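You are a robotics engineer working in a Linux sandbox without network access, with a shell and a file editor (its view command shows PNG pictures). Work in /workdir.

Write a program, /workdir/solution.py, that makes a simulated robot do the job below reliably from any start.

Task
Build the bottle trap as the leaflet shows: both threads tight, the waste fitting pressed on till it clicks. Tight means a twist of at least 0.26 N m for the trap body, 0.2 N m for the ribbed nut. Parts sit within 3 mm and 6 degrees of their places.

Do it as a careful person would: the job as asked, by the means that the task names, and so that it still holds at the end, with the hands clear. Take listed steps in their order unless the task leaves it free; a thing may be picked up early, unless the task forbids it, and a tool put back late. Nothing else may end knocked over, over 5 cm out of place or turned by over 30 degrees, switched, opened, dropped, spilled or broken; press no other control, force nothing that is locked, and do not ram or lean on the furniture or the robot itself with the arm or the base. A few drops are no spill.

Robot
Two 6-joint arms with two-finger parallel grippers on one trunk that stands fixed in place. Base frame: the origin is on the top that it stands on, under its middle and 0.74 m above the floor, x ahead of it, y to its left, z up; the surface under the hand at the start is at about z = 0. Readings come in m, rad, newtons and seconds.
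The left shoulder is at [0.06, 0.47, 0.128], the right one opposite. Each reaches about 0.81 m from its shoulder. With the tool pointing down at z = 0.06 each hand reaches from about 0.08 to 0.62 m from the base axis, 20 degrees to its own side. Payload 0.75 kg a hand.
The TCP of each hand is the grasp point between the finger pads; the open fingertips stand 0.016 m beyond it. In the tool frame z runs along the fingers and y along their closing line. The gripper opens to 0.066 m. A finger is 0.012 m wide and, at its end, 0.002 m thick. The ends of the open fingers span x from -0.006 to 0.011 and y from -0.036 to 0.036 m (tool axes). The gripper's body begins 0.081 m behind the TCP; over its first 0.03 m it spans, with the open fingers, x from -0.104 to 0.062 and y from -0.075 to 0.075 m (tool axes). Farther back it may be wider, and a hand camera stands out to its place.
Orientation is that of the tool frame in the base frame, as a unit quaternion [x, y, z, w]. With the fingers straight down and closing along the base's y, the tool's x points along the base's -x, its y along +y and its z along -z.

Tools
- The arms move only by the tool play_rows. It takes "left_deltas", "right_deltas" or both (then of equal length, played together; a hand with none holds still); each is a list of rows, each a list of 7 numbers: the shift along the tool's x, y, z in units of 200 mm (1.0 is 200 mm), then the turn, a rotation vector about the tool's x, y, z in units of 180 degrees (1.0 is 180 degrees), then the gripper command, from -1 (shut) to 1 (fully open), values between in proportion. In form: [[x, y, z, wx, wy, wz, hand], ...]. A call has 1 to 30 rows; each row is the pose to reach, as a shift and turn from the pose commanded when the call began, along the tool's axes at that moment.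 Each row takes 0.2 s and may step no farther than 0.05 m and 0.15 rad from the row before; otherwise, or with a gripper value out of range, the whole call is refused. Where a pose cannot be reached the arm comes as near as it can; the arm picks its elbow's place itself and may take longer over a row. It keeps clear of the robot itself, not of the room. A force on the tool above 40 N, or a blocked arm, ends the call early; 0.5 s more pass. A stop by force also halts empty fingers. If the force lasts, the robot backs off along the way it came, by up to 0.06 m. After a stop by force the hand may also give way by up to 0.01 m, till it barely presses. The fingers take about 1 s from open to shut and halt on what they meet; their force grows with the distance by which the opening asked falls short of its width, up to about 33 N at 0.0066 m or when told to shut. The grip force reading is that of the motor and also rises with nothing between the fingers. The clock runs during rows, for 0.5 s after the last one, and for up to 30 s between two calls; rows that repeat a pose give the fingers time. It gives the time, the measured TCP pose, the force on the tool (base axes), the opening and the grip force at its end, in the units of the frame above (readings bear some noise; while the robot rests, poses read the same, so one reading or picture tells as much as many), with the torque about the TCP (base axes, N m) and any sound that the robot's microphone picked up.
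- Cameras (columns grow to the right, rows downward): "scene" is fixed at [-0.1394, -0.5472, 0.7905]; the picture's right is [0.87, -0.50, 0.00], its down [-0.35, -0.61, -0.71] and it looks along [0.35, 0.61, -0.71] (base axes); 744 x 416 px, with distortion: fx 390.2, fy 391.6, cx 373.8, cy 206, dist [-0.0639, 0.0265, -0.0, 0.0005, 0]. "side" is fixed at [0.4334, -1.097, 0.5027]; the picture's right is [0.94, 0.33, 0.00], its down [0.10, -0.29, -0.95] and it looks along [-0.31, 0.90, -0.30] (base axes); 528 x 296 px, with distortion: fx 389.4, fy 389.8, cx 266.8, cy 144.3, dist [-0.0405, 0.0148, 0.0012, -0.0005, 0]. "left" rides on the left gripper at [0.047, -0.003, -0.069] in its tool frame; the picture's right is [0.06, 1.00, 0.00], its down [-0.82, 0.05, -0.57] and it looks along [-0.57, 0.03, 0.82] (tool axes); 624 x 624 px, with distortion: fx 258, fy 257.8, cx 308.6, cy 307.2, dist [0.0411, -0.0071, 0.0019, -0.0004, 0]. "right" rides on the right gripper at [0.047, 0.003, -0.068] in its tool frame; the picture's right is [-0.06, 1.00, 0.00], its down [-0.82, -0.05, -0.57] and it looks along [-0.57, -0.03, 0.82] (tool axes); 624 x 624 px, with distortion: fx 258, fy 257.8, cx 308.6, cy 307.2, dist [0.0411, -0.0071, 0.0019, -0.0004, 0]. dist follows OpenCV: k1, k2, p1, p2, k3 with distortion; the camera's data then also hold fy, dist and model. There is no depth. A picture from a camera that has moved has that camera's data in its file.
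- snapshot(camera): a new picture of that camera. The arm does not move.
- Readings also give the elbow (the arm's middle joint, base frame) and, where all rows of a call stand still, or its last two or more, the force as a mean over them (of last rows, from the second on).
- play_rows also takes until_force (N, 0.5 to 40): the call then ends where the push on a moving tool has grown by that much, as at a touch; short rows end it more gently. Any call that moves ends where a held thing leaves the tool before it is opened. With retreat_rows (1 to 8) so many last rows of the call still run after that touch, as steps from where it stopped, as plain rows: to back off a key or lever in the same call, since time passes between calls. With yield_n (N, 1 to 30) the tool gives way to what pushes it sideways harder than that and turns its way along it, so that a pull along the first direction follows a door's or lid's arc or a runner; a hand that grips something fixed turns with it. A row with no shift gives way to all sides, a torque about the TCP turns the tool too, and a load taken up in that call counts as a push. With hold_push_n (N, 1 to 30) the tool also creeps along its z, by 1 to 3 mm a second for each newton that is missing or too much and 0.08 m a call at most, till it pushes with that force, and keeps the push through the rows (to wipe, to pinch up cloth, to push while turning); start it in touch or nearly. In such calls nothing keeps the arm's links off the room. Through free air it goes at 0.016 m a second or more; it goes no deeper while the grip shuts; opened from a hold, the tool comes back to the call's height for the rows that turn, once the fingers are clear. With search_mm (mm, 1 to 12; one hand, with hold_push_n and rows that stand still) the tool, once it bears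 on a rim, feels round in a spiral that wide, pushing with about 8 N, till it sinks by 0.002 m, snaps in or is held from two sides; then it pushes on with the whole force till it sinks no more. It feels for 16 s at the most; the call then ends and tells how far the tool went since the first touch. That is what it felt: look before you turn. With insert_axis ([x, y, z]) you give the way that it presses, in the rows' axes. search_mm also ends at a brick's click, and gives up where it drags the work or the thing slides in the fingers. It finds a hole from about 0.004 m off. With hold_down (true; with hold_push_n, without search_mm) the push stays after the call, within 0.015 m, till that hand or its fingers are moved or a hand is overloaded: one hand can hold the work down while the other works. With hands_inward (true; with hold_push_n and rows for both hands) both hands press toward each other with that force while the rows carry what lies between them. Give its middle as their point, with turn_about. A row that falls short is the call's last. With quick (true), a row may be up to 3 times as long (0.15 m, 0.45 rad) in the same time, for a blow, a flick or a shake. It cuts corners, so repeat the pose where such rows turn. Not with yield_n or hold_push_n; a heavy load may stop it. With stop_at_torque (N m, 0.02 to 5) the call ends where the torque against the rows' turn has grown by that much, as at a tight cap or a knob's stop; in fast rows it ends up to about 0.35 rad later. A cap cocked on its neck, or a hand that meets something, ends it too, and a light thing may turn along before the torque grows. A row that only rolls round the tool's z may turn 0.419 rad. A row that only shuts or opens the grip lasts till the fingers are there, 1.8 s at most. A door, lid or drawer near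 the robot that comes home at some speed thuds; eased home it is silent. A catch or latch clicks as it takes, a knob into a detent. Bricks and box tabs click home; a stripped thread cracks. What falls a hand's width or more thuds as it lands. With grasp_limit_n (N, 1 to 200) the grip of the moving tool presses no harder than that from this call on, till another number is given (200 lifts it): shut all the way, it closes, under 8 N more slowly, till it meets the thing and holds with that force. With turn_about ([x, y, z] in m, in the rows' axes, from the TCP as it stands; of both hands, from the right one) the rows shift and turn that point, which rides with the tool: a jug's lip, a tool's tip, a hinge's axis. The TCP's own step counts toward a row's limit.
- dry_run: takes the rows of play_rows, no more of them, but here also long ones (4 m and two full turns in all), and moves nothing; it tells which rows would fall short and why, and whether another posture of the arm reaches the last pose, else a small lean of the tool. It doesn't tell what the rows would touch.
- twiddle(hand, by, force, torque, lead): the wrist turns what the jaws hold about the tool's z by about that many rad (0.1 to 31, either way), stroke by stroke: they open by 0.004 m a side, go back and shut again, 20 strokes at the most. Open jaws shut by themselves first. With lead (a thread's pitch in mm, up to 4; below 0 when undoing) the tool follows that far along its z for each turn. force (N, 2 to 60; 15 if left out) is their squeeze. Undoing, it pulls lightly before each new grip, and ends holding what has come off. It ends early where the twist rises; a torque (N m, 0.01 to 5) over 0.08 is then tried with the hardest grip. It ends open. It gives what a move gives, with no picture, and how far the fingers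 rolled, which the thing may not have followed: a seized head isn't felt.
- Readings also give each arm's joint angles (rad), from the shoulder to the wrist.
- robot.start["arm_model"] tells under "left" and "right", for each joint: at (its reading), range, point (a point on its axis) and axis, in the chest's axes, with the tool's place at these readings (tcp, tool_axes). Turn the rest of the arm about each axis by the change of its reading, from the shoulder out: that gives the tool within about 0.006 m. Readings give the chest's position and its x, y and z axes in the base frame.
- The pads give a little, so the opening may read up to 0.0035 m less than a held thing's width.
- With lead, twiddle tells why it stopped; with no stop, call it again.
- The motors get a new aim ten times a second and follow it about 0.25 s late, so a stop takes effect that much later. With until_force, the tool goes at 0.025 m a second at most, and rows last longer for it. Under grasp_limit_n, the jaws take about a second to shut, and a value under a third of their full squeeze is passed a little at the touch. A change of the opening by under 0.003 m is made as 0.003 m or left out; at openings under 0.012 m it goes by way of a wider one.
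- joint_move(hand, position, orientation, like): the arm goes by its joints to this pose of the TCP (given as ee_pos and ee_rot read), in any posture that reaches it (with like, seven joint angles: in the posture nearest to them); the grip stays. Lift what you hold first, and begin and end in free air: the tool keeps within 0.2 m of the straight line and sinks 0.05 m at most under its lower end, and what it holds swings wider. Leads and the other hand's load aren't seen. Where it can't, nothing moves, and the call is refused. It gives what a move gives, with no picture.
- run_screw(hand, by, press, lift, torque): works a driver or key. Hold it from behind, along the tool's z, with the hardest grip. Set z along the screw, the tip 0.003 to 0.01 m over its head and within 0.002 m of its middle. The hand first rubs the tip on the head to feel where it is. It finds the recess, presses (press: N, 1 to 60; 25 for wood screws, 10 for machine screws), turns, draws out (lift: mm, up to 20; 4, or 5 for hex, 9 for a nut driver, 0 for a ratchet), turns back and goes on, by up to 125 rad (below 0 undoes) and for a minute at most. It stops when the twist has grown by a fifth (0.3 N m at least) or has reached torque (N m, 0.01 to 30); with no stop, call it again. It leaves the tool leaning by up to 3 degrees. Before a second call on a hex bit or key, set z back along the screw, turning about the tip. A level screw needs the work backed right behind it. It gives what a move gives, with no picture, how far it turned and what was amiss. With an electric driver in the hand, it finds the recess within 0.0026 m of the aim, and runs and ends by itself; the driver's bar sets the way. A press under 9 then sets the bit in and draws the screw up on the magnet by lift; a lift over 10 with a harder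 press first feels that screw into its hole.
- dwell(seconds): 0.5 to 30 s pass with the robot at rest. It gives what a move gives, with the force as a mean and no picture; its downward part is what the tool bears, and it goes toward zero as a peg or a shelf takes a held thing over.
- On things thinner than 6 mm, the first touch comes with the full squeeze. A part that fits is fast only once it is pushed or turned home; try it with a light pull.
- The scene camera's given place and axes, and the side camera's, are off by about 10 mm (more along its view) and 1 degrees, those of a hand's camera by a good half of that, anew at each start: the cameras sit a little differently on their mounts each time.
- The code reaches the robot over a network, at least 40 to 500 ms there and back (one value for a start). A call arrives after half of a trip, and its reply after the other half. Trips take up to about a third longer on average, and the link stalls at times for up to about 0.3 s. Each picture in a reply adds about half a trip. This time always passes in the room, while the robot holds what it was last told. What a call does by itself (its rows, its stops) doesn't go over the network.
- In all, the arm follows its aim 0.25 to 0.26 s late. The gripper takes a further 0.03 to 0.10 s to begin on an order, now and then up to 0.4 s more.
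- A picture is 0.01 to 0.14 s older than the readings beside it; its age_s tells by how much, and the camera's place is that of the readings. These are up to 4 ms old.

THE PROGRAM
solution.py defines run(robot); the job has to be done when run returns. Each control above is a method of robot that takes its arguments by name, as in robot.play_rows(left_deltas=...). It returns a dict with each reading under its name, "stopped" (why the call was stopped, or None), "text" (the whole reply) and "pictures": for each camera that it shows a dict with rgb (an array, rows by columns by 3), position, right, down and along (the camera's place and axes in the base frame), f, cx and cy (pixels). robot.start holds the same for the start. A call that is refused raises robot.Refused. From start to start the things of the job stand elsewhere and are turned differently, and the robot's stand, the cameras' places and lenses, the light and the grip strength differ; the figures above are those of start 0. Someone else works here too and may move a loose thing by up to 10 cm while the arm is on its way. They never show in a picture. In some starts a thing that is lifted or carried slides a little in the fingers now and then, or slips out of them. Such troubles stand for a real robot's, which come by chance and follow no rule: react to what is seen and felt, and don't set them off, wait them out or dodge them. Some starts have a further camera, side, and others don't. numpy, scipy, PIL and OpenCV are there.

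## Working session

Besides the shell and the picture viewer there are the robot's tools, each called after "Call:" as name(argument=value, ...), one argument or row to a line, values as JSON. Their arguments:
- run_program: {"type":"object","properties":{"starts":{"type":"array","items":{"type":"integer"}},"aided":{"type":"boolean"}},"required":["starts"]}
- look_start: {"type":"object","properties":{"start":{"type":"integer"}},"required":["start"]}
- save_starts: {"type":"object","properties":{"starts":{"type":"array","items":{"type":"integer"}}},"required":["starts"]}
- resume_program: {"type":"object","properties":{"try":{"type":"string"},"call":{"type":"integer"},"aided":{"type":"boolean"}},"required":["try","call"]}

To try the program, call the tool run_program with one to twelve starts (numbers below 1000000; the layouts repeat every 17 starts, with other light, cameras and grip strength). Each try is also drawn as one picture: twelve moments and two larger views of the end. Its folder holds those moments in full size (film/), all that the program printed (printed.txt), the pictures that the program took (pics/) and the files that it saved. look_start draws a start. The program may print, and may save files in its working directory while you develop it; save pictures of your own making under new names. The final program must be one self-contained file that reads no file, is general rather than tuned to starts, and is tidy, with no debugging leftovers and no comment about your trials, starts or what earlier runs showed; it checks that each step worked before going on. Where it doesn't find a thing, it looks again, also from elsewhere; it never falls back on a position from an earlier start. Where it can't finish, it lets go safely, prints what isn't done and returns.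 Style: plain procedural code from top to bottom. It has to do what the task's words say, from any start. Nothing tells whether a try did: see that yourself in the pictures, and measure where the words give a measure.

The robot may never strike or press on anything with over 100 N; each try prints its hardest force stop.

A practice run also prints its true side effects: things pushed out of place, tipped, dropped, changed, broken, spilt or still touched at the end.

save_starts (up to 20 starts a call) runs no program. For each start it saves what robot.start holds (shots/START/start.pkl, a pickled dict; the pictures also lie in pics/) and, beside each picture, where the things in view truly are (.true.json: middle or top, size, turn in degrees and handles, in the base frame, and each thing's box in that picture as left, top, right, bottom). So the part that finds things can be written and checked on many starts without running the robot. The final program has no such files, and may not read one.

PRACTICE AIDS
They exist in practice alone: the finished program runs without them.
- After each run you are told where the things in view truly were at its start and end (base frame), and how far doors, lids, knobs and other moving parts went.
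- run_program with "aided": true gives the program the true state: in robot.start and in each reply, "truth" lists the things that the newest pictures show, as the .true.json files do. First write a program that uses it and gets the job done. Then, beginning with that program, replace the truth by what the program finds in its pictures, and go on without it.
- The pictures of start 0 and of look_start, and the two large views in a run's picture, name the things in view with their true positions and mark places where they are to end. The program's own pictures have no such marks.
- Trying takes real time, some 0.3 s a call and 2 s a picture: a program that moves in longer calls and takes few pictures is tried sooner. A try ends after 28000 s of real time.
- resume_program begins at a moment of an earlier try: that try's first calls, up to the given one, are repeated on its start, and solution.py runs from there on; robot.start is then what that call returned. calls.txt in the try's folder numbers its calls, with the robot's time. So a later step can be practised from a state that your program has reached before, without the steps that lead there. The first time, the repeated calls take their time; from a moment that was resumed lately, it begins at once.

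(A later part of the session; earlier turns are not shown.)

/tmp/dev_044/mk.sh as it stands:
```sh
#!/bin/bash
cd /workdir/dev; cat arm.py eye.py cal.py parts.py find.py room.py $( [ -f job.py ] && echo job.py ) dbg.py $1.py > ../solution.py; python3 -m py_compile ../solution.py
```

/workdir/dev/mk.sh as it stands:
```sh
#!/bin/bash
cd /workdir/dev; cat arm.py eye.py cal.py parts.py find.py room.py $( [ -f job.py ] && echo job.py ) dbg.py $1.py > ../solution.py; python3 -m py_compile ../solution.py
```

```bash
cd /workdir; cat dev/eye.py dev/parts.py dev/dbg.py
```

```text
# ---------------------------------------------------------------- the hand cameras

def frame(p, R=np.eye(3)):
    T = np.eye(4)
    T[:3, :3], T[:3, 3] = R, p
    return T


def carry(T, points):
    return points @ T[:3, :3].T + T[:3, 3]


def shifted(T, x):
    """The pose T moved by x[:3] and turned by x[3:] about its own place."""
    return frame(T[:3, 3] + x[:3], turn(x[3:]) @ T[:3, :3])


def learn_mounts(start):
    S['mount'] = {}
    for hand in HANDS:
        picture = start['pictures'][hand]
        axes = np.array([picture['right'], picture['down'], picture['along']]).T
        given = frame(picture['position'], Rotation.from_matrix(axes).as_matrix())
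        S['mount'][hand] = np.linalg.inv(frame(*chain(hand, joints(hand))[:2])) @ given


def mount(hand):
    """The camera in the tool's frame."""
    T, cal = S['mount'][hand], S['cal'][hand]
    return frame(T[:3, 3] + cal[6:9], turn(cal[9:12]) @ T[:3, :3])


def tool(view):
    return frame(*truly(view['hand'], view['q'])[:2])


def camera(view):
    return tool(view) @ mount(view['hand'])


def make_view(hand, picture, q, width):
    lens = (picture['f'], picture.get('fy', picture['f']), picture['cx'], picture['cy'], picture.get('dist', np.zeros(5)))
    return {'hand': hand, 'q': q, 'width': width, 'lens': lens, 'rgb': picture['rgb']}


def look(hand):
    call('dwell', seconds=1.0)
    picture = call('snapshot', camera=hand)['pictures'][hand]
    return make_view(hand, picture, joints(hand), opening(hand))


def project(view, points):
    """Pixels of points given in the camera's frame."""
    fx, fy, cx, cy, (k1, k2, p1, p2, _) = view['lens']
    depth = np.maximum(points[..., 2], 1e-3)
    x, y = points[..., 0] / depth, points[..., 1] / depth
    r2 = np.minimum(x * x + y * y, 4.0)
    k = 1 + k1 * r2 + k2 * r2 * r2
    return np.stack([fx * (x * k + 2 * p1 * x * y + p2 * (r2 + 2 * x * x)) + cx,
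                     fy * (y * k + p1 * (r2 + 2 * y * y) + 2 * p2 * x * y) + cy], -1)


def sample(image, pixels):
    pixels = np.clip(pixels, -10, 2000).astype(np.float32)
    return cv2.remap(image, pixels[..., 0], pixels[..., 1], cv2.INTER_LINEAR)


def normals(view, points, tangents):
    """Pixels of edge points, and the edges' normals in the picture."""
    pixels = project(view, points)
    along = project(view, points + 1e-4 * tangents) - pixels
    along /= np.linalg.norm(along, axis=-1, keepdims=True) + 1e-12
    return pixels, np.stack([-along[..., 1], along[..., 0]], -1)


def seek_edges(view, pixels, across, reach, polarity):
    """How far along its normal each point's edge lies, and how distinct it is (0 to 1)."""
    if 'smooth' not in view:
        view['smooth'] = cv2.GaussianBlur(view['rgb'].astype(np.float32), (0, 0), 0.6)
    step = 0.5 if reach < 8 else 1.0
    offsets = np.arange(-reach - 2 * step, reach + 2.1 * step, step)
    grid = pixels[:, None] + offsets[:, None] * across[:, None]
    along = (across[:, ::-1] * [1, -1])[:, None]
    profile = sum(sample(view['smooth'], grid + k * along) for k in (-1.2, 0, 1.2)) / 3
    slope = (profile[:, 2:] - profile[:, :-2]) / (2 * step)
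    slope = polarity * slope.mean(-1) if polarity else np.sqrt((slope ** 2).mean(-1))
    before, middle, after = slope[:, :-2], slope[:, 1:-1], slope[:, 2:]
    contrast = middle / (profile[:, 2:-2].mean(-1) + 40)
    merit = np.sqrt(np.maximum(contrast, 0)) * (middle >= before) * (middle > after) / (1 + (offsets[2:-2] / reach) ** 2)
    best = np.arange(len(pixels)), merit.argmax(1)
    bend = np.maximum(2 * middle[best] - before[best] - after[best], 1e-6)
    shift = offsets[2:-2][best[1]] + step * np.clip(0.5 * (after[best] - before[best]) / bend, -0.5, 0.5)
    clear = (merit[best] > 0) * contrast[best] ** 2
    return shift, clear / (clear + (0.08 if polarity else 0.03) ** 2)


def fit(x, spread, staged, outlines, reaches, centre=None):
    """Adjust x until the outlines lie on the edges in the pictures.

    staged(x) gives, for each sighting, the thing's pose in the camera's frame; outlines(poses) gives its view, edge
    points, their tangents and their polarity. Returns x and, for each sighting, the share of its outline that was found.
    """
    centre = x.copy() if centre is None else centre
    free = np.eye(len(x))[np.array(spread) > 0]
    spread = free @ spread
    for reach in reaches:
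        poses = staged(x)
        found = []
        for T, (view, points, tangents, polarity) in zip(poses, outlines(poses)):
            if len(points) < 6:
                found.append(None)
                continue
            pixels, across = normals(view, carry(T, points), tangents @ T[:3, :3].T)
            shift, clear = seek_edges(view, pixels, across, reach, polarity)
            found.append((view, points, across, (pixels * across).sum(1) + shift, clear))
        nudged = [staged(x + 1e-5 * unit) for unit in free]
        rates = [np.array([(moved[k] - T)[:3] for moved in nudged]) / 1e-5 for k, T in enumerate(poses)]
        for scale in np.geomspace(reach / 2, max(0.6, reach / 8), 4):
            H, g, shares = np.diag(spread ** -2.0), free @ (centre - x) / spread ** 2, []
            for T, rate, match in zip(staged(x), rates, found):
                if match is None:
                    shares.append(0.0)
                    continue
                view, points, across, goal, clear = match
                seen = carry(T, points)
                miss = goal - (project(view, seen) * across).sum(1)
                pull = np.c_[across, -(across * seen[:, :2]).sum(1) / seen[:, 2]] * view['lens'][0] / seen[:, 2:]
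                J = (pull[:, :, None] * np.c_[points, np.ones(len(points))][:, None]).reshape(-1, 12) @ rate.reshape(-1, 12).T
                weight = clear / (1 + (miss / scale) ** 2) ** 2
                trust = weight / (scale ** 2 * (2 + len(points) / 60))
                H, g = H + J.T @ (J * trust[:, None]), g + J.T @ (miss * trust)
                shares.append(float(np.mean(clear / (1 + (miss / 1.2) ** 4))))
            x = x + np.linalg.solve(H, g) @ free
    return x, shares


# ---------------------------------------------------------------- the parts

# Sections through the parts' walls: (radius, height) in mm, outward along the base and up the outside.
SECTIONS = {
    'cup': [(0, 0), (25.8, 0), (28.2, 3.7), (28, 35.8), (24, 35.8), (23.8, 47.8), (21, 46.9), (21, 5.4), (0, 5.4)],
    'ring': [(24.9, 0), (28.3, 0), (28.5, 4), (24.7, 4)],
    'body': [(24.6, 0), (28.6, 0), (28.6, 16.5), (28.1, 17), (28.1, 58), (26.6, 62), (19.3, 63.5), (19.3, 78), (16.4, 78),
             (16.4, 58), (24.6, 58)],
    'outlet': [(13, 22), (16, 22), (16, 55.5), (13, 55.5)],
    'tube': [(13.1, 0), (16.1, 0), (16.1, 69.8), (19, 69.8), (19, 72.5), (16.1, 72.5), (16.1, 125), (13.1, 124.4)],
    'washer': [(16.9, 0), (19.3, 0), (19.5, 6), (16.5, 6)],
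    'nut': [(20.2, 0), (24.5, 0), (24.6, 26), (16.5, 26), (17, 22.4), (20.2, 22.4)],
    'fitting': [(16.6, 0), (20.1, 0), (20.1, 20), (23.2, 29), (23.4, 42), (29, 43), (29.1, 44.3), (22.6, 46), (20.4, 42),
                (20.4, 30), (13, 30), (13, 22), (16.4, 22)],
    'strainer': [(0, 0), (19.5, 0), (19.5, 8), (18.2, 10), (6.5, 10), (6.5, 33), (5.8, 34), (0, 34)],
}
MARKS = {'tube': [(16.1, 100.5), (16.1, 103)]}
OUTLET = frame([0, 0, 0.036], turn([0, np.pi / 2, 0]))
PIECES = {name: [(name, np.eye(4))] for name in SECTIONS}
PIECES['body'].append(('outlet', OUTLET))
GRAIN = 0.00025


def solid(name):
    """The section as a raster, a little shrunk, for telling what it hides."""
    rasters = S.setdefault('solid', {})
    if name not in rasters:
        raster = np.zeros((520, 130), np.uint8)
        cv2.fillPoly(raster, [np.int32(np.round(1e-3 * np.array(SECTIONS[name]) / GRAIN + [0, 2]))], 1)
        rasters[name] = cv2.erode(raster, np.ones((3, 3), np.uint8))
    return rasters[name]


def blocked(name, points, eye):
    """Which of these points the piece hides from the eye, all in the piece's frame."""
    height = 1e-3 * max(z for _, z in SECTIONS[name])
    ray = eye - points
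    length = np.linalg.norm(ray, axis=1, keepdims=True)
    ray = ray / length
    middle = UP * height / 2
    bound = np.hypot(height / 2, 0.03)
    nearest = ((middle - points) * ray).sum(1)
    near = np.flatnonzero((np.linalg.norm(points + nearest[:, None] * ray - middle, axis=1) < bound) & (nearest > -bound))
    hidden = np.zeros(len(points), bool)
    if len(near):
        steps = np.maximum(nearest[near] - bound, 0.0008)[:, None] + np.arange(0, 2 * bound, 0.0012)
        path = points[near, None] + np.minimum(steps, length[near])[..., None] * ray[near, None]
        cells = np.stack([np.hypot(path[..., 0], path[..., 1]), path[..., 2]], -1) / GRAIN + [0, 2]
        hidden[near] = sample(solid(name), cells).any(1)
    return hidden


def contours(name, eye, gap):
    """Points and tangents of a piece's rims and flanks as seen from the eye, about gap apart."""
    section = 1e-3 * np.array(SECTIONS[name], float)
    walls = np.roll(section, -1, 0) - section
    outward = walls[:, ::-1] * [1, -1] / np.linalg.norm(walls, axis=1, keepdims=True)
    distance, toward = np.hypot(eye[0], eye[1]), np.arctan2(eye[1], eye[0])
    rims = [(corner, outward[k - 1], outward[k]) for k, corner in enumerate(section) if corner[0] > 0]
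    rims += [(1e-3 * np.array(mark), np.array([1.0, 0.0]), np.array([1.0, 0.0])) for mark in MARKS.get(name, [])]
    points, tangents = [], []
    for (r, z), before, after in rims:
        angles = np.linspace(0, 2 * np.pi, max(16, int(2 * np.pi * r / gap)), endpoint=False)
        facing = [nr * (distance * np.cos(angles - toward) - r) + nz * (eye[2] - z) > 0 for nr, nz in (before, after)]
        convex = before[0] * after[1] - before[1] * after[0] > 0
        sharp = before @ after < 0.6 or before @ after == 1
        angles = angles[(facing[0] & facing[1] & sharp) | ((facing[0] ^ facing[1]) & convex)]
        points.append(np.c_[r * np.cos(angles), r * np.sin(angles), np.full(len(angles), z)])
        tangents.append(np.c_[-np.sin(angles), np.cos(angles), np.zeros(len(angles))])
    for start, wall, (nr, nz) in zip(section, walls, outward):
        count = int(np.linalg.norm(wall) / gap)
        grazing = (nr * start[0] - nz * (eye[2] - start[1])) / (nr * distance) if nr > 0.3 else 1
        if count and abs(grazing) < 1:
            r, z = (start + (np.arange(count)[:, None] + 0.5) / count * wall).T
            for angle in toward + np.array([-1, 1]) * np.arccos(grazing):
                points.append(np.c_[r * np.cos(angle), r * np.sin(angle), z])
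                tangents.append(np.tile([-nz * np.cos(angle), -nz * np.sin(angle), nr], (count, 1)))
    return np.vstack(points), np.vstack(tangents)


def in_sight(view, points, parts):
    """Which points of the camera's frame are hidden neither by the fingers nor by these parts, given as (name, pose)."""
    keep = (points[:, 2] > 0.02) & unhidden(view, project(view, points))
    for part, where in parts:
        for piece, inner in PIECES[part]:
            back = np.linalg.inv(where @ inner)
            keep[keep] = ~blocked(piece, carry(back, points[keep]), back[:3, 3])
    return keep


def part_outline(view, name, T, others=(), spacing=3.0):
    """The visible edges of a part whose pose in the camera's frame is T, among other parts that may hide it."""
    eye = np.linalg.inv(T)[:3, 3]
    gap = max(0.0012, spacing * np.linalg.norm(eye) / view['lens'][0])
    points, tangents = [], []
    for piece, inner in PIECES[name]:
        p, t = contours(piece, carry(np.linalg.inv(inner), eye), gap)
        points.append(carry(inner, p))
        tangents.append(t @ inner[:3, :3].T)
    points, tangents = np.vstack(points), np.vstack(tangents)
    keep = in_sight(view, carry(T, points), [(name, T), *others])
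    return view, points[keep], tangents[keep], 0


import pickle,os,glob
np.set_printoptions(precision=3,suppress=True,linewidth=200)
LOG=[]; TRUTH={}; N=[0]
import builtins
_log=open('log.txt','w')
def print(*a,**k):
    builtins.print(*a,**k,file=_log,flush=True)
    if a and str(a[0]).startswith(('Trouble','Not done','The bottle','cpu','>>')): builtins.print(' '.join(map(str,a))[:100],flush=True)
_call=call; _look=look
def call(name,**kw):
    r=_call(name,**kw); N[0]+=1
    TRUTH.update({t['name']:t for t in r.get('truth',[])})
    if 'left_ee_pos' in r and (r['stopped'] or extras(r)): print('   !',N[0],name,*(extras(r) or [r['stopped']]))
    return r
def extras(r): return [l for l in r['text'].split('\n') if l.strip() and not l.startswith(('left_','right_','chest','clock','left joints','right joints','stops so far'))]
def look(h):
    v=_look(h); LOG.append(dict(v,n=N[0],truth=dict(TRUTH),cal={k:c.copy() for k,c in S['cal'].items()})); return v
def rep(h,tag=''):
    r=S['now']; p,R=pose(h)
    print(f"#{N[0]} {r['clock']:.0f}s {tag} {h} p",np.round(p*1000,1),'z',np.round(np.degrees(R[:2,2]),1),'q5',round(joints(h)[5],2),'F',r[h+'_force'],'T',r[h+'_wrist_torque'],'w',r[h+'_grip_width'],'g',r[h+'_gripper_force'])
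def TT(n): return [v for k,v in TRUTH.items() if k.endswith(n)][0]
def tell(*names):
    if not TRUTH: return
    call('snapshot',camera='scene')
    for n in dict.fromkeys(names):
        t=TT(n); print('   TRUTH',n,t['centre'],'yaw',t['yaw'],'tilt',t['tilt'],t['foot_top_z'],{k:v for k,v in t.items() if k not in('name','centre','yaw','tilt','foot_top_z','size','box')} or '')
def slim(o):
    if isinstance(o,dict): return {k:slim(v) for k,v in o.items() if k not in ('robot','smooth','free','solid','pictures','now')}
    if isinstance(o,(list,tuple)): return type(o)(slim(v) for v in o)
    return o
def checkpoint(tag):
    call('dwell',seconds=0.5)
    pickle.dump((slim({k:v for k,v in S.items() if k!='survey' or tag=='0'}),N[0],TRUTH),open(f'state_{tag}.pkl','wb')); print('CHECKPOINT',tag,'call',N[0],'sim',round(S['now']['clock']),time.strftime('%H:%M:%S'))
def restore(robot,run,tag):
    s,N[0],t=pickle.load(open(glob.glob(f'/workdir/runs/{run}/state_{tag}.pkl')[0],'rb')); S.update(s); TRUTH.update(t)
    S['robot'],S['now']=robot,robot.start
    for n,l in list(S['stack'].items()): join(n,l)
def end(): pickle.dump((slim(LOG),slim({k:v for k,v in S.items() if k!='survey'})),open('log.pkl','wb'))
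D=np.radians
def mm(v): return np.round(np.array(v)*1000,1)
def lag(h):
    q=joints(h); sag,band=slack(q); print('      q',q,'aim-q-sag',mm(S['aim'][h]-q-sag),'band',mm(band))

TRIES=4
import traceback,time
def TROUBLE(t): print('      at',' > '.join(f.name for f in traceback.extract_tb(t.__traceback__)[1:]),'call',N[0])
def neighbours(name,view):
    out=[]
    for part,T in S['things'].items():
        if part==name: continue
        eye=np.linalg.inv(camera(view)); oth=around(part,view)
        n=len(part_outline(view,part,eye@T,[(a,eye@b) for a,b in oth])[1])
        if n>20: out.append((part,n,round(refine(part,T,[view],[0.002,0.002,0.001,0,0,0],(4,2),oth)[1],2)))
    print('   near',out)
_run=run
def run(robot):
    try: _run(robot)
    finally: end(); print('cpu',round(time.process_time()))
def resume(run_,tag,first):
    global wake
    def wake(robot): restore(robot,run_,tag); S['first']=first
```

```bash
cd /workdir; cat dev/cal.py dev/find.py dev/base.py dev/show.py dev/sub.py dev/e0.py
```

```text
# ---------------------------------------------------------------- fingers and trays, which calibrate the arms

FINGER = 1e-3 * np.array([[-19.0, 6.4, -70.9], [-22.0, 7.9, -60.2], [-26.28, 6.93, -53.45], [-1.17, -0.1, 14.55],
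                          [8.48, 0.36, 16.49], [18.41, 24.43, -35.57], [29.3, 22.2, -49.9], [26.8, 26.0, -59.2], [19.8, 34.0, -71.9]])
TRAY = np.array([0.1, 0.135, 0.013, 0.002, 0.0015])
CAL_SPREAD = np.r_[np.radians([0.8, 0.6, 0.6, 2.5, 2.5, 2.5]), [0.006] * 3, np.radians([0.6] * 3), 0.004, 0.002, 0.002]


def finger_points(view, side):
    return (FINGER + [0, view['width'] / 2, 0]) * [1, side, 1]


def unhidden(view, pixels):
    """Which pixels lie in the picture and clear of the fingers."""
    if 'free' not in view:
        height, width = view['rgb'].shape[:2]
        free = np.zeros((height, width), np.uint8)
        free[4:-4, 4:-4] = 1
        for side in (-1, 1):
            corners = project(view, carry(np.linalg.inv(mount(view['hand'])), finger_points(view, side)))
            cv2.fillPoly(free, [np.int32(corners)], 0)
            cv2.polylines(free, [np.int32(corners)], True, 0, 11)
        view['free'] = free
    return sample(view['free'], pixels.reshape(-1, 1, 2)).reshape(pixels.shape[:-1]) > 0 if pixels.size else np.zeros(0, bool)


def finger_outline(view):
    points, tangents = [], []
    for side in (-1, 1):
        corners = finger_points(view, side)
        for a, b, count in ((2, 3, 30), (3, 4, 4), (4, 5, 30)):
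            points.append(np.linspace(corners[a], corners[b], count + 2)[1:-1])
            tangents.append(np.tile(side * (corners[a] - corners[b]) / np.linalg.norm(corners[a] - corners[b]), (count, 1)))
    return view, np.vstack(points), np.vstack(tangents), 1


def tray_outline(view, T):
    eye = np.linalg.inv(T)[:3, 3]
    points, tangents = [], []
    for out, half, length in (((1, 0, 0), *TRAY[:2]), ((0, 1, 0), *TRAY[1::-1]), ((-1, 0, 0), *TRAY[:2]), ((0, -1, 0), *TRAY[1::-1])):
        out = np.array(out, float)
        beyond = eye @ out - half
        radius = TRAY[4] if beyond > 0 else TRAY[3]
        level = radius if beyond > 0 else TRAY[2] - radius
        slant = np.arctan2(-beyond, eye[2] - level)
        middle = out * (half - radius + radius * np.cos(slant)) + UP * (level + radius * np.sin(slant))
        steps = np.arange(0.02 - length, length - 0.019, 0.005)
        points.append(middle + steps[:, None] * np.cross(UP, out))
        tangents.append(np.tile(np.cross(UP, out), (len(steps), 1)))
    points, tangents = np.vstack(points), np.vstack(tangents)
    seen = carry(T, points)
    keep = (seen[:, 2] > 0.03) & unhidden(view, project(view, seen))
    return view, points[keep], tangents[keep], 1


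def overhead(view, image, height, corner, shape, step):
    """The picture as it falls on a level plane, in rows along x, and where it is valid."""
    x, y = np.meshgrid(corner[0] + step * np.arange(shape[0]), corner[1] + step * np.arange(shape[1]), indexing='ij')
    seen = carry(np.linalg.inv(camera(view)), np.stack([x, y, np.full(x.shape, height)], -1))
    pixels = project(view, seen)
    unhidden(view, pixels[:1, :1])
    return sample(image, pixels), (seen[..., 2] > 0.03) & (sample(view['free'], pixels) > 0)


def find_tray(view):
    """How well the dark tray on this hand's side stands out from the light table (0 to 1), and its rough place."""
    shoulder = SHOULDER[view['hand']]
    step, corner = 0.005, np.array([-0.2, shoulder[1] / 2 - 0.35])
    flat, valid = overhead(view, view['rgb'].mean(-1).astype(np.float32), 0.008, corner, (160, 140), step)
    light = np.float32(valid * np.clip((flat / np.percentile(flat[valid], 85) - 0.58) / 0.12, -1, 1))
    x, y = np.meshgrid(corner[0] + step * np.arange(160), corner[1] + step * np.arange(140), indexing='ij')
    possible = (np.hypot(x - shoulder[0], y - shoulder[1]) > 0.16) & (np.hypot(x, y) > 0.13) & (y * shoulder[1] > 0)
    x, y = np.meshgrid(*[step * np.arange(-42, 43)] * 2, indexing='ij')
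    best = (-1, None)
    for yaw in np.radians(np.arange(0, 180, 3)):
        outside = np.maximum(np.abs(x * np.cos(yaw) + y * np.sin(yaw)) - TRAY[0], np.abs(y * np.cos(yaw) - x * np.sin(yaw)) - TRAY[1])
        pattern = np.where(outside > 0, 1.0 * (outside < 0.025), -0.3 - 0.7 * (outside > -0.025))
        match = possible * cv2.filter2D(light, -1, np.float32(pattern / np.abs(pattern).sum()), borderType=cv2.BORDER_CONSTANT)
        cell = np.unravel_index(match.argmax(), match.shape)
        if match[cell] > best[0]:
            best = (match[cell], frame([*(corner + step * np.array(cell)), 0], turn([0, 0, yaw])))
    return best


# ---------------------------------------------------------------- finding parts

HEIGHT = {name: 1e-3 * max(z for _, z in section) for name, section in SECTIONS.items()}
FLOOR, RIB = 0.004, 0.012
AREA, CELL = (np.array([-0.15, -0.5]), (480, 800)), 0.00125
LYING = {'cup': 90, 'body': 90, 'tube': 87.6, 'nut': 90, 'fitting': 78, 'strainer': 118}
HUE = {'ring': np.array([-1.0, 0.0, 1.0]), 'washer': np.array([1.0, -1.0, 0.0])}


def directions(image, faint):
    """The direction of edges, as cosine and sine of twice their normal's angle, fading where they are faint."""
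    flat = cv2.GaussianBlur(np.log(np.float32(image) + 40), (0, 0), 0.8)
    gx, gy = cv2.Sobel(flat, -1, 1, 0) / 8, cv2.Sobel(flat, -1, 0, 1) / 8
    xx, xy, yy = (cv2.transform(product, np.full((1, 3), 1 / 3)) for product in (gx * gx, gx * gy, gy * gy))
    return np.dstack([xx - yy, 2 * xy]) / (xx + yy + faint ** 2)[..., None]


def grain(views, height):
    """The direction of edges on a level plane, over all views."""
    total, count = np.zeros((2, *AREA[1]), np.float32), np.ones(AREA[1], np.float32)
    for view in views:
        eye = camera(view)[:3, 3]
        sight = eye[2] - height
        low, high = (np.int32(np.clip((eye[:2] + side * sight - AREA[0]) / CELL, 0, AREA[1])) for side in (-1, 1))
        if (high - low).min() < 10:
            continue
        flat, valid = overhead(view, view['rgb'].astype(np.float32), height, AREA[0] + CELL * low, high - low, CELL)
        total[:, low[0]:high[0], low[1]:high[1]] += valid * directions(flat.transpose(1, 0, 2), 0.03).T
        count[low[0]:high[0], low[1]:high[1]] += valid
    return total / count


def peaks(match, count):
    """The highest matches on the plane, each with its place."""
    found = []
    for _ in range(count):
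        i, j = np.unravel_index(match.argmax(), match.shape)
        found.append((float(match[i, j]), AREA[0] + CELL * np.array([i, j])))
        match[max(i - 8, 0):i + 9, max(j - 8, 0):j + 9] = -1
    return found


def agreement(fields, points, normal_angles):
    """For each place, how well edges through these points, with these normals, agree with the field that goes with each."""
    match = np.zeros((AREA[1][0] - 120, AREA[1][1] - 120), np.float32)
    for field, (i, j), angle in zip(fields, np.int32(np.round(points[:, :2] / CELL)) + 60, normal_angles):
        for channel, wave in zip(field, (np.cos, np.sin)):
            cv2.scaleAdd(channel[i:i + match.shape[0], j:j + match.shape[1]], wave(2 * angle) / len(points), match, match)
    return np.pad(match, 60)


def standing_guesses(name, views):
    piece, inner = max(PIECES[name], key=lambda entry: entry[1][2, 3] + HEIGHT[entry[0]] * entry[1][2, 2])
    top = max(z for r, z in SECTIONS[piece] if r > 10)
    radii = [1e-3 * r for r, z in SECTIONS[piece] if abs(z - top) < 1.8 and r > 10]
    angles = np.tile(np.radians(np.arange(0, 360, 3)), len(radii))
    points = np.repeat(radii, 120)[:, None] * np.c_[np.cos(angles), np.sin(angles)]
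    found = []
    for base in (RIB, FLOOR / 2) if name in HUE else (FLOOR, 0.0):
        field = grain(views, base + inner[2, 3] + top / 1000)
        found += [(match, frame([*place, base])) for match, place in peaks(agreement([field] * len(points), points, angles), 5)]
    return [T for _, T in sorted(found, key=lambda guess: -guess[0])[:6]]


def lying_guesses(name, views):
    R = turn([0, np.radians(LYING[name]), 0])
    lowest = 1e-3 * min(r * R[2, 0] + z * R[2, 2] for r, z in SECTIONS[name])
    T = frame([-R[0, 2] * HEIGHT[name] / 2, 0, FLOOR / 2 - lowest], R)
    points, tangents = contours(name, R[2], 0.003)
    keep = ~blocked(name, points, R[2]) & (np.abs(tangents @ R[2]) < 0.5)
    points, tangents = carry(T, points[keep]), tangents[keep] @ R.T
    levels = np.round(points[:, 2] / 0.004)
    fields = {level: cv2.GaussianBlur(grain(views, 0.004 * level).T, (0, 0), 1.0).T for level in set(levels)}
    fields = {level: np.ascontiguousarray(field / (np.hypot(*field) + 0.15)) for level, field in fields.items()}
    found = []
    for heading in np.radians(np.arange(0, 360, 5)):
        spin = frame(0, turn(UP * heading))
        match = agreement([fields[level] for level in levels], carry(spin, points), np.arctan2(tangents[:, 0], -tangents[:, 1]) + heading)
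        found += [(score, frame([*place, 0]) @ spin @ T) for score, place in peaks(match, 2)]
    guesses = []
    for score, P in sorted(found, key=lambda guess: -guess[0]):
        if len(guesses) < 8 and all(np.linalg.norm(P[:3, 3] - Q[:3, 3]) > 0.01 or P[:3, 2] @ Q[:3, 2] < 0.95 for Q in guesses):
            guesses.append(P)
            if S.get('verbose'): print('      guess', mm(P[:3, 3]), round(score, 2))  #D
    return guesses


def refine(name, T, views, spread, reaches=(4, 2), others=(), held=False):
    """Fit a part's pose (in the tool's frame if held) to the views; also gives the share of its outline that was found."""
    eyes = [np.linalg.inv(mount(view['hand']) if held else camera(view)) for view in views]
    around = [[(part, np.linalg.inv(camera(view)) @ where) for part, where in others] for view in views]
    counts = []

    def outlines(poses):
        seen = [part_outline(view, name, P, near) for view, P, near in zip(views, poses, around)]
        counts[:] = [len(outline[1]) for outline in seen]
        return seen

    x, shares = fit(np.zeros(6), spread, lambda x: [eye @ shifted(T, x) for eye in eyes], outlines, reaches)
    return shifted(T, x), float(np.dot(shares, counts) / (sum(counts) + 20))


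def locate(name, guesses, view, span, spread, others=(), held=False):
    """Like refine for one view, but first scanning round each guess by this span."""
    eye = np.linalg.inv(mount(view['hand']) if held else camera(view))
    near = [(part, np.linalg.inv(camera(view)) @ where) for part, where in others]
    field = cv2.GaussianBlur(directions(view['rgb'], 0.015), (0, 0), 0.8)
    steps = np.array(np.meshgrid(*[np.arange(-size, size + 1e-6, 0.0008) for size in span])).reshape(3, -1).T
    starts = []
    for T in guesses:
        _, points, tangents, _ = part_outline(view, name, eye @ T, near, 7.0)
        if len(points) < 10:
            continue
        nx, ny = normals(view, carry(eye @ T, points), tangents @ (eye @ T)[:3, :3].T)[1].T
        match = np.einsum('spc,pc->s', sample(field, project(view, carry(eye, carry(T, points) + steps[:, None]))),
                          np.c_[nx * nx - ny * ny, 2 * nx * ny]) / (len(points) + 10)
        for _ in range(3):
            step = steps[match.argmax()]
            starts.append((match.max(), shifted(T, np.r_[step, 0, 0, 0])))
            match[np.linalg.norm(steps - step, axis=1) < 0.002] = -1
    fits = [refine(name, T, [view], spread, (3, 2, 2), others, held) for _, T in sorted(starts, key=lambda start: -start[0])[:4]]
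    return max(fits, key=lambda result: result[1], default=(guesses[0], 0.0))


def clearest(views, p, count):
    """The views that show this place largest."""
    def size(view):
        seen = carry(np.linalg.inv(camera(view)), p + 0.02 * np.r_[np.eye(3), -np.eye(3)])
        return np.mean(unhidden(view, project(view, seen)) & (seen[:, 2] > 0.03)) ** 2 / np.linalg.norm(seen[0])
    return sorted(views, key=size)[-count:]


def tint(name, T, views, others=()):
    """Whether a rubber ring's own colour shows along its top."""
    r = 1e-3 * np.mean([r for r, _ in SECTIONS[name]])
    angles = np.radians(np.arange(0, 360, 10))
    colours = [np.zeros(3)]
    for view in views:
        eye = np.linalg.inv(camera(view))
        points = carry(eye @ T, np.c_[r * np.cos(angles), r * np.sin(angles), np.full(36, HEIGHT[name])])
        keep = in_sight(view, points, [(part, eye @ where) for part, where in others])
        colours += list(sample(view['rgb'], project(view, points)[None])[0][keep])
    colours = np.array(colours, float)
    return np.median(colours @ HUE[name] / (colours.max(1) + 10)) > 0.25


def aim_outlet(T, outlet, views):
    """Turn a part about its axis so that its outlet lies where the views show it."""
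    def match(P):
        total = []
        for view in views:
            seen = np.linalg.inv(camera(view)) @ P
            _, points, tangents, _ = part_outline(view, 'outlet', seen @ outlet, [('barrel', seen)])
            if len(points):
                shift, clear = seek_edges(view, *normals(view, carry(seen @ outlet, points), tangents @ (seen @ outlet)[:3, :3].T), 3, 0)
                total += list(clear ** 3 / (1 + (shift / 2) ** 2))
        return sum(total) / (len(total) + 30)
    turned = [T @ frame(0, turn(UP * angle)) for angle in np.radians(np.arange(0, 360, 6))]
    return max((P for P in turned if P[2, 0] > -0.4), key=match)


def find(name, views, known):
    """The best pose for a part in these views, away from the known parts, and the share of its outline that was found."""
    PIECES['barrel'] = [(piece, inner) for piece, inner in PIECES[name] if piece != 'outlet']
    best = (np.eye(4), 0.0)
    for guesses, spread in ((standing_guesses, [0.003, 0.003, 0.002, 0, 0, 0]), (lying_guesses, [0.004, 0.004, 0.003, 0.04, 0.04, 0.08])):
        for T in guesses(name, views) if guesses is standing_guesses or (name in LYING and best[1] < 0.6) else []:
            middle = carry(T, UP * HEIGHT[name] / 2)
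            if any(np.linalg.norm(carry(P, UP * HEIGHT[part] / 2) - middle) < 0.025 for part, P in known.items()):
                continue
            near = clearest(views, middle, 4)
            T, share = refine('barrel', T, near, spread, (5, 3, 2), list(known.items()))
            if S.get('verbose'): print('     ',name,np.round(T[:3,3]*1000),round(T[2,2]),round(share,2))  #D
            if share > best[1] and (name not in HUE or tint(name, T, near)):
                best = (T, share)
    if 'outlet' in dict(PIECES[name]) and best[1]:
        near = clearest(views, carry(best[0], UP * HEIGHT[name] / 2), 5)
        spread = [0.002] * 3 + ([0, 0, 0.1] if best[0][2, 2] > 0.5 else [0.06] * 3)
        best = refine(name, aim_outlet(best[0], dict(PIECES[name])['outlet'], near), near, spread, others=list(known.items()))
    return best


def calibrate(views, shadows, things, reaches):
    """Fit joint offsets, camera mounts and the things' poses to the views of the things and of the fingers."""
    hands, names, first = list(shadows), list(things), dict(things)
    pairs = [(view, name) for view in views for name in names
             if name not in PIECES or np.linalg.norm(camera(view)[:3, 3] - things[name][:3, 3]) < 0.42]

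    def staged(x):
        S['cal'].update(zip(hands, x[:15 * len(hands)].reshape(-1, 15)))
        things.update({name: shifted(first[name], step) for name, step in zip(names, x[15 * len(hands):].reshape(-1, 6))})
        eyes = {id(view): np.linalg.inv(camera(view)) for view in views}
        return [np.linalg.inv(mount(hand)) for hand in hands] + [eyes[id(view)] @ things[name] for view, name in pairs]

    def outlines(poses):
        seen = [finger_outline(shadows[hand]) for hand in hands]
        for (view, name), T in zip(pairs, poses[len(hands):]):
            eye = T @ np.linalg.inv(things[name])
            others = [(part, eye @ things[part]) for part in names if part in PIECES and part != name]
            seen.append(part_outline(view, name, T, others) if name in PIECES else tray_outline(view, T))
        return seen

    spread = [CAL_SPREAD] * len(hands)
    for name in names:
        if name not in PIECES:
            spread.append([0.05, 0.05, 0, 0, 0, 0.2])
        else:
            spread.append([0.01, 0.01, 0.002, 0, 0, 0.1 * (name == 'body')] if things[name][2, 2] > 0.9 else [0.01] * 3 + [0.1] * 3)
    x = np.concatenate([S['cal'][hand] for hand in hands] + [np.zeros(6 * len(names))])
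    x, shares = fit(x, np.concatenate(spread), staged, outlines, reaches, np.zeros(len(x)))
    staged(x)
    for view in views:
        view.pop('free', None)
    return shares
import sys
for f in ('arm','eye','cal','parts','find','room','off'):
    exec(open(f'/workdir/dev/{f}.py').read())
import json,os
from PIL import Image
D=np.radians
def mm(v): return np.round(np.array(v)*1000,1)
def from_pics(run,first,tag='survey'):
    s,_,tr=pickle.load(open(f'/workdir/runs/{run[:0]}{run}/state_{tag}.pkl','rb')); S.update(s)
    V=[]
    for f in sorted(glob.glob(f'/workdir/runs/{run}/pics/*.json')):
        b=os.path.basename(f); n=int(b[:3]); h=b[4:-5]
        if n<first or h not in HANDS: continue
        j=json.load(open(f)); j['rgb']=np.array(Image.open(f[:-4]+'png').convert('RGB'))
        T=frame(j['position'],Rotation.from_matrix(np.array([j['right'],j['down'],j['along']]).T).as_matrix())@np.linalg.inv(S['mount'][h])
        cal=S['cal'][h]; S['cal'][h]=np.zeros(15); q=posture(h,T[:3,3],T[:3,:3]); S['cal'][h]=cal
        V.append(dict(make_view(h,j,q,0.0659),n=n))
    return V,tr
def lg(run,tag=None):
    L,s=pickle.load(open(f'/workdir/runs/{run}/log.pkl','rb')); S.update(s)
    if tag: S.update(pickle.load(open(f'/workdir/runs/{run}/state_{tag}.pkl','rb'))[0])
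    for n,l in list(S['stack'].items()): join(n,l)
    return L
import sys,glob,pickle,os
sys.path.insert(0,'/workdir/dev')
from mont import mont
from PIL import Image, ImageDraw
import numpy as np
run=sorted(glob.glob('/workdir/runs/'+sys.argv[1]+'*'))[-1] if sys.argv[1]!='last' else sorted(glob.glob('/workdir/runs/*'))[-1]
f=[x for x in sorted(glob.glob(run+'/pics/*.png')) if not os.path.basename(x).startswith('000') and ('scene' not in x) and 'side' not in x]
sel=eval('np.array(f)['+(sys.argv[2] if len(sys.argv)>2 else ':')+']')
crop=eval(sys.argv[3]) if len(sys.argv)>3 else (130,110,490,470)
print(run,len(f))
mont([str(s) for s in sel],'/workdir/pics/a.png',min(4,len(sel)),crop=crop,size=int(sys.argv[4]) if len(sys.argv)>4 else 420,rot=True)
def sub(path, old, new, count=1):
    path='/workdir/dev/'+path
    s=open(path).read()
    assert old in s, (path, old)
    open(path,'w').write(s.replace(old,new,count))
def func(path, name, new):
    import re
    path='/workdir/dev/'+path
    s=open(path).read()
    m=re.search(r'^def '+name+r'\(.*?(?=^\n\n|\Z)',s,re.S|re.M)
    assert m,name
    open(path,'w').write(s[:m.start()]+new.strip('\n')+'\n'+s[m.end():])
```

```bash
cd /workdir; dev/mk.sh e0; cat dev/e0.py; nproc; free -g; df -h /workdir | tail -1; du -sh runs
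```

```text
2
               total        used        free      shared  buff/cache   available
Mem:               3           0           3           0           0           3
Swap:              0           0           0
/dev/vda        252G  7.0G   75G   9% /
3.8G	runs
```

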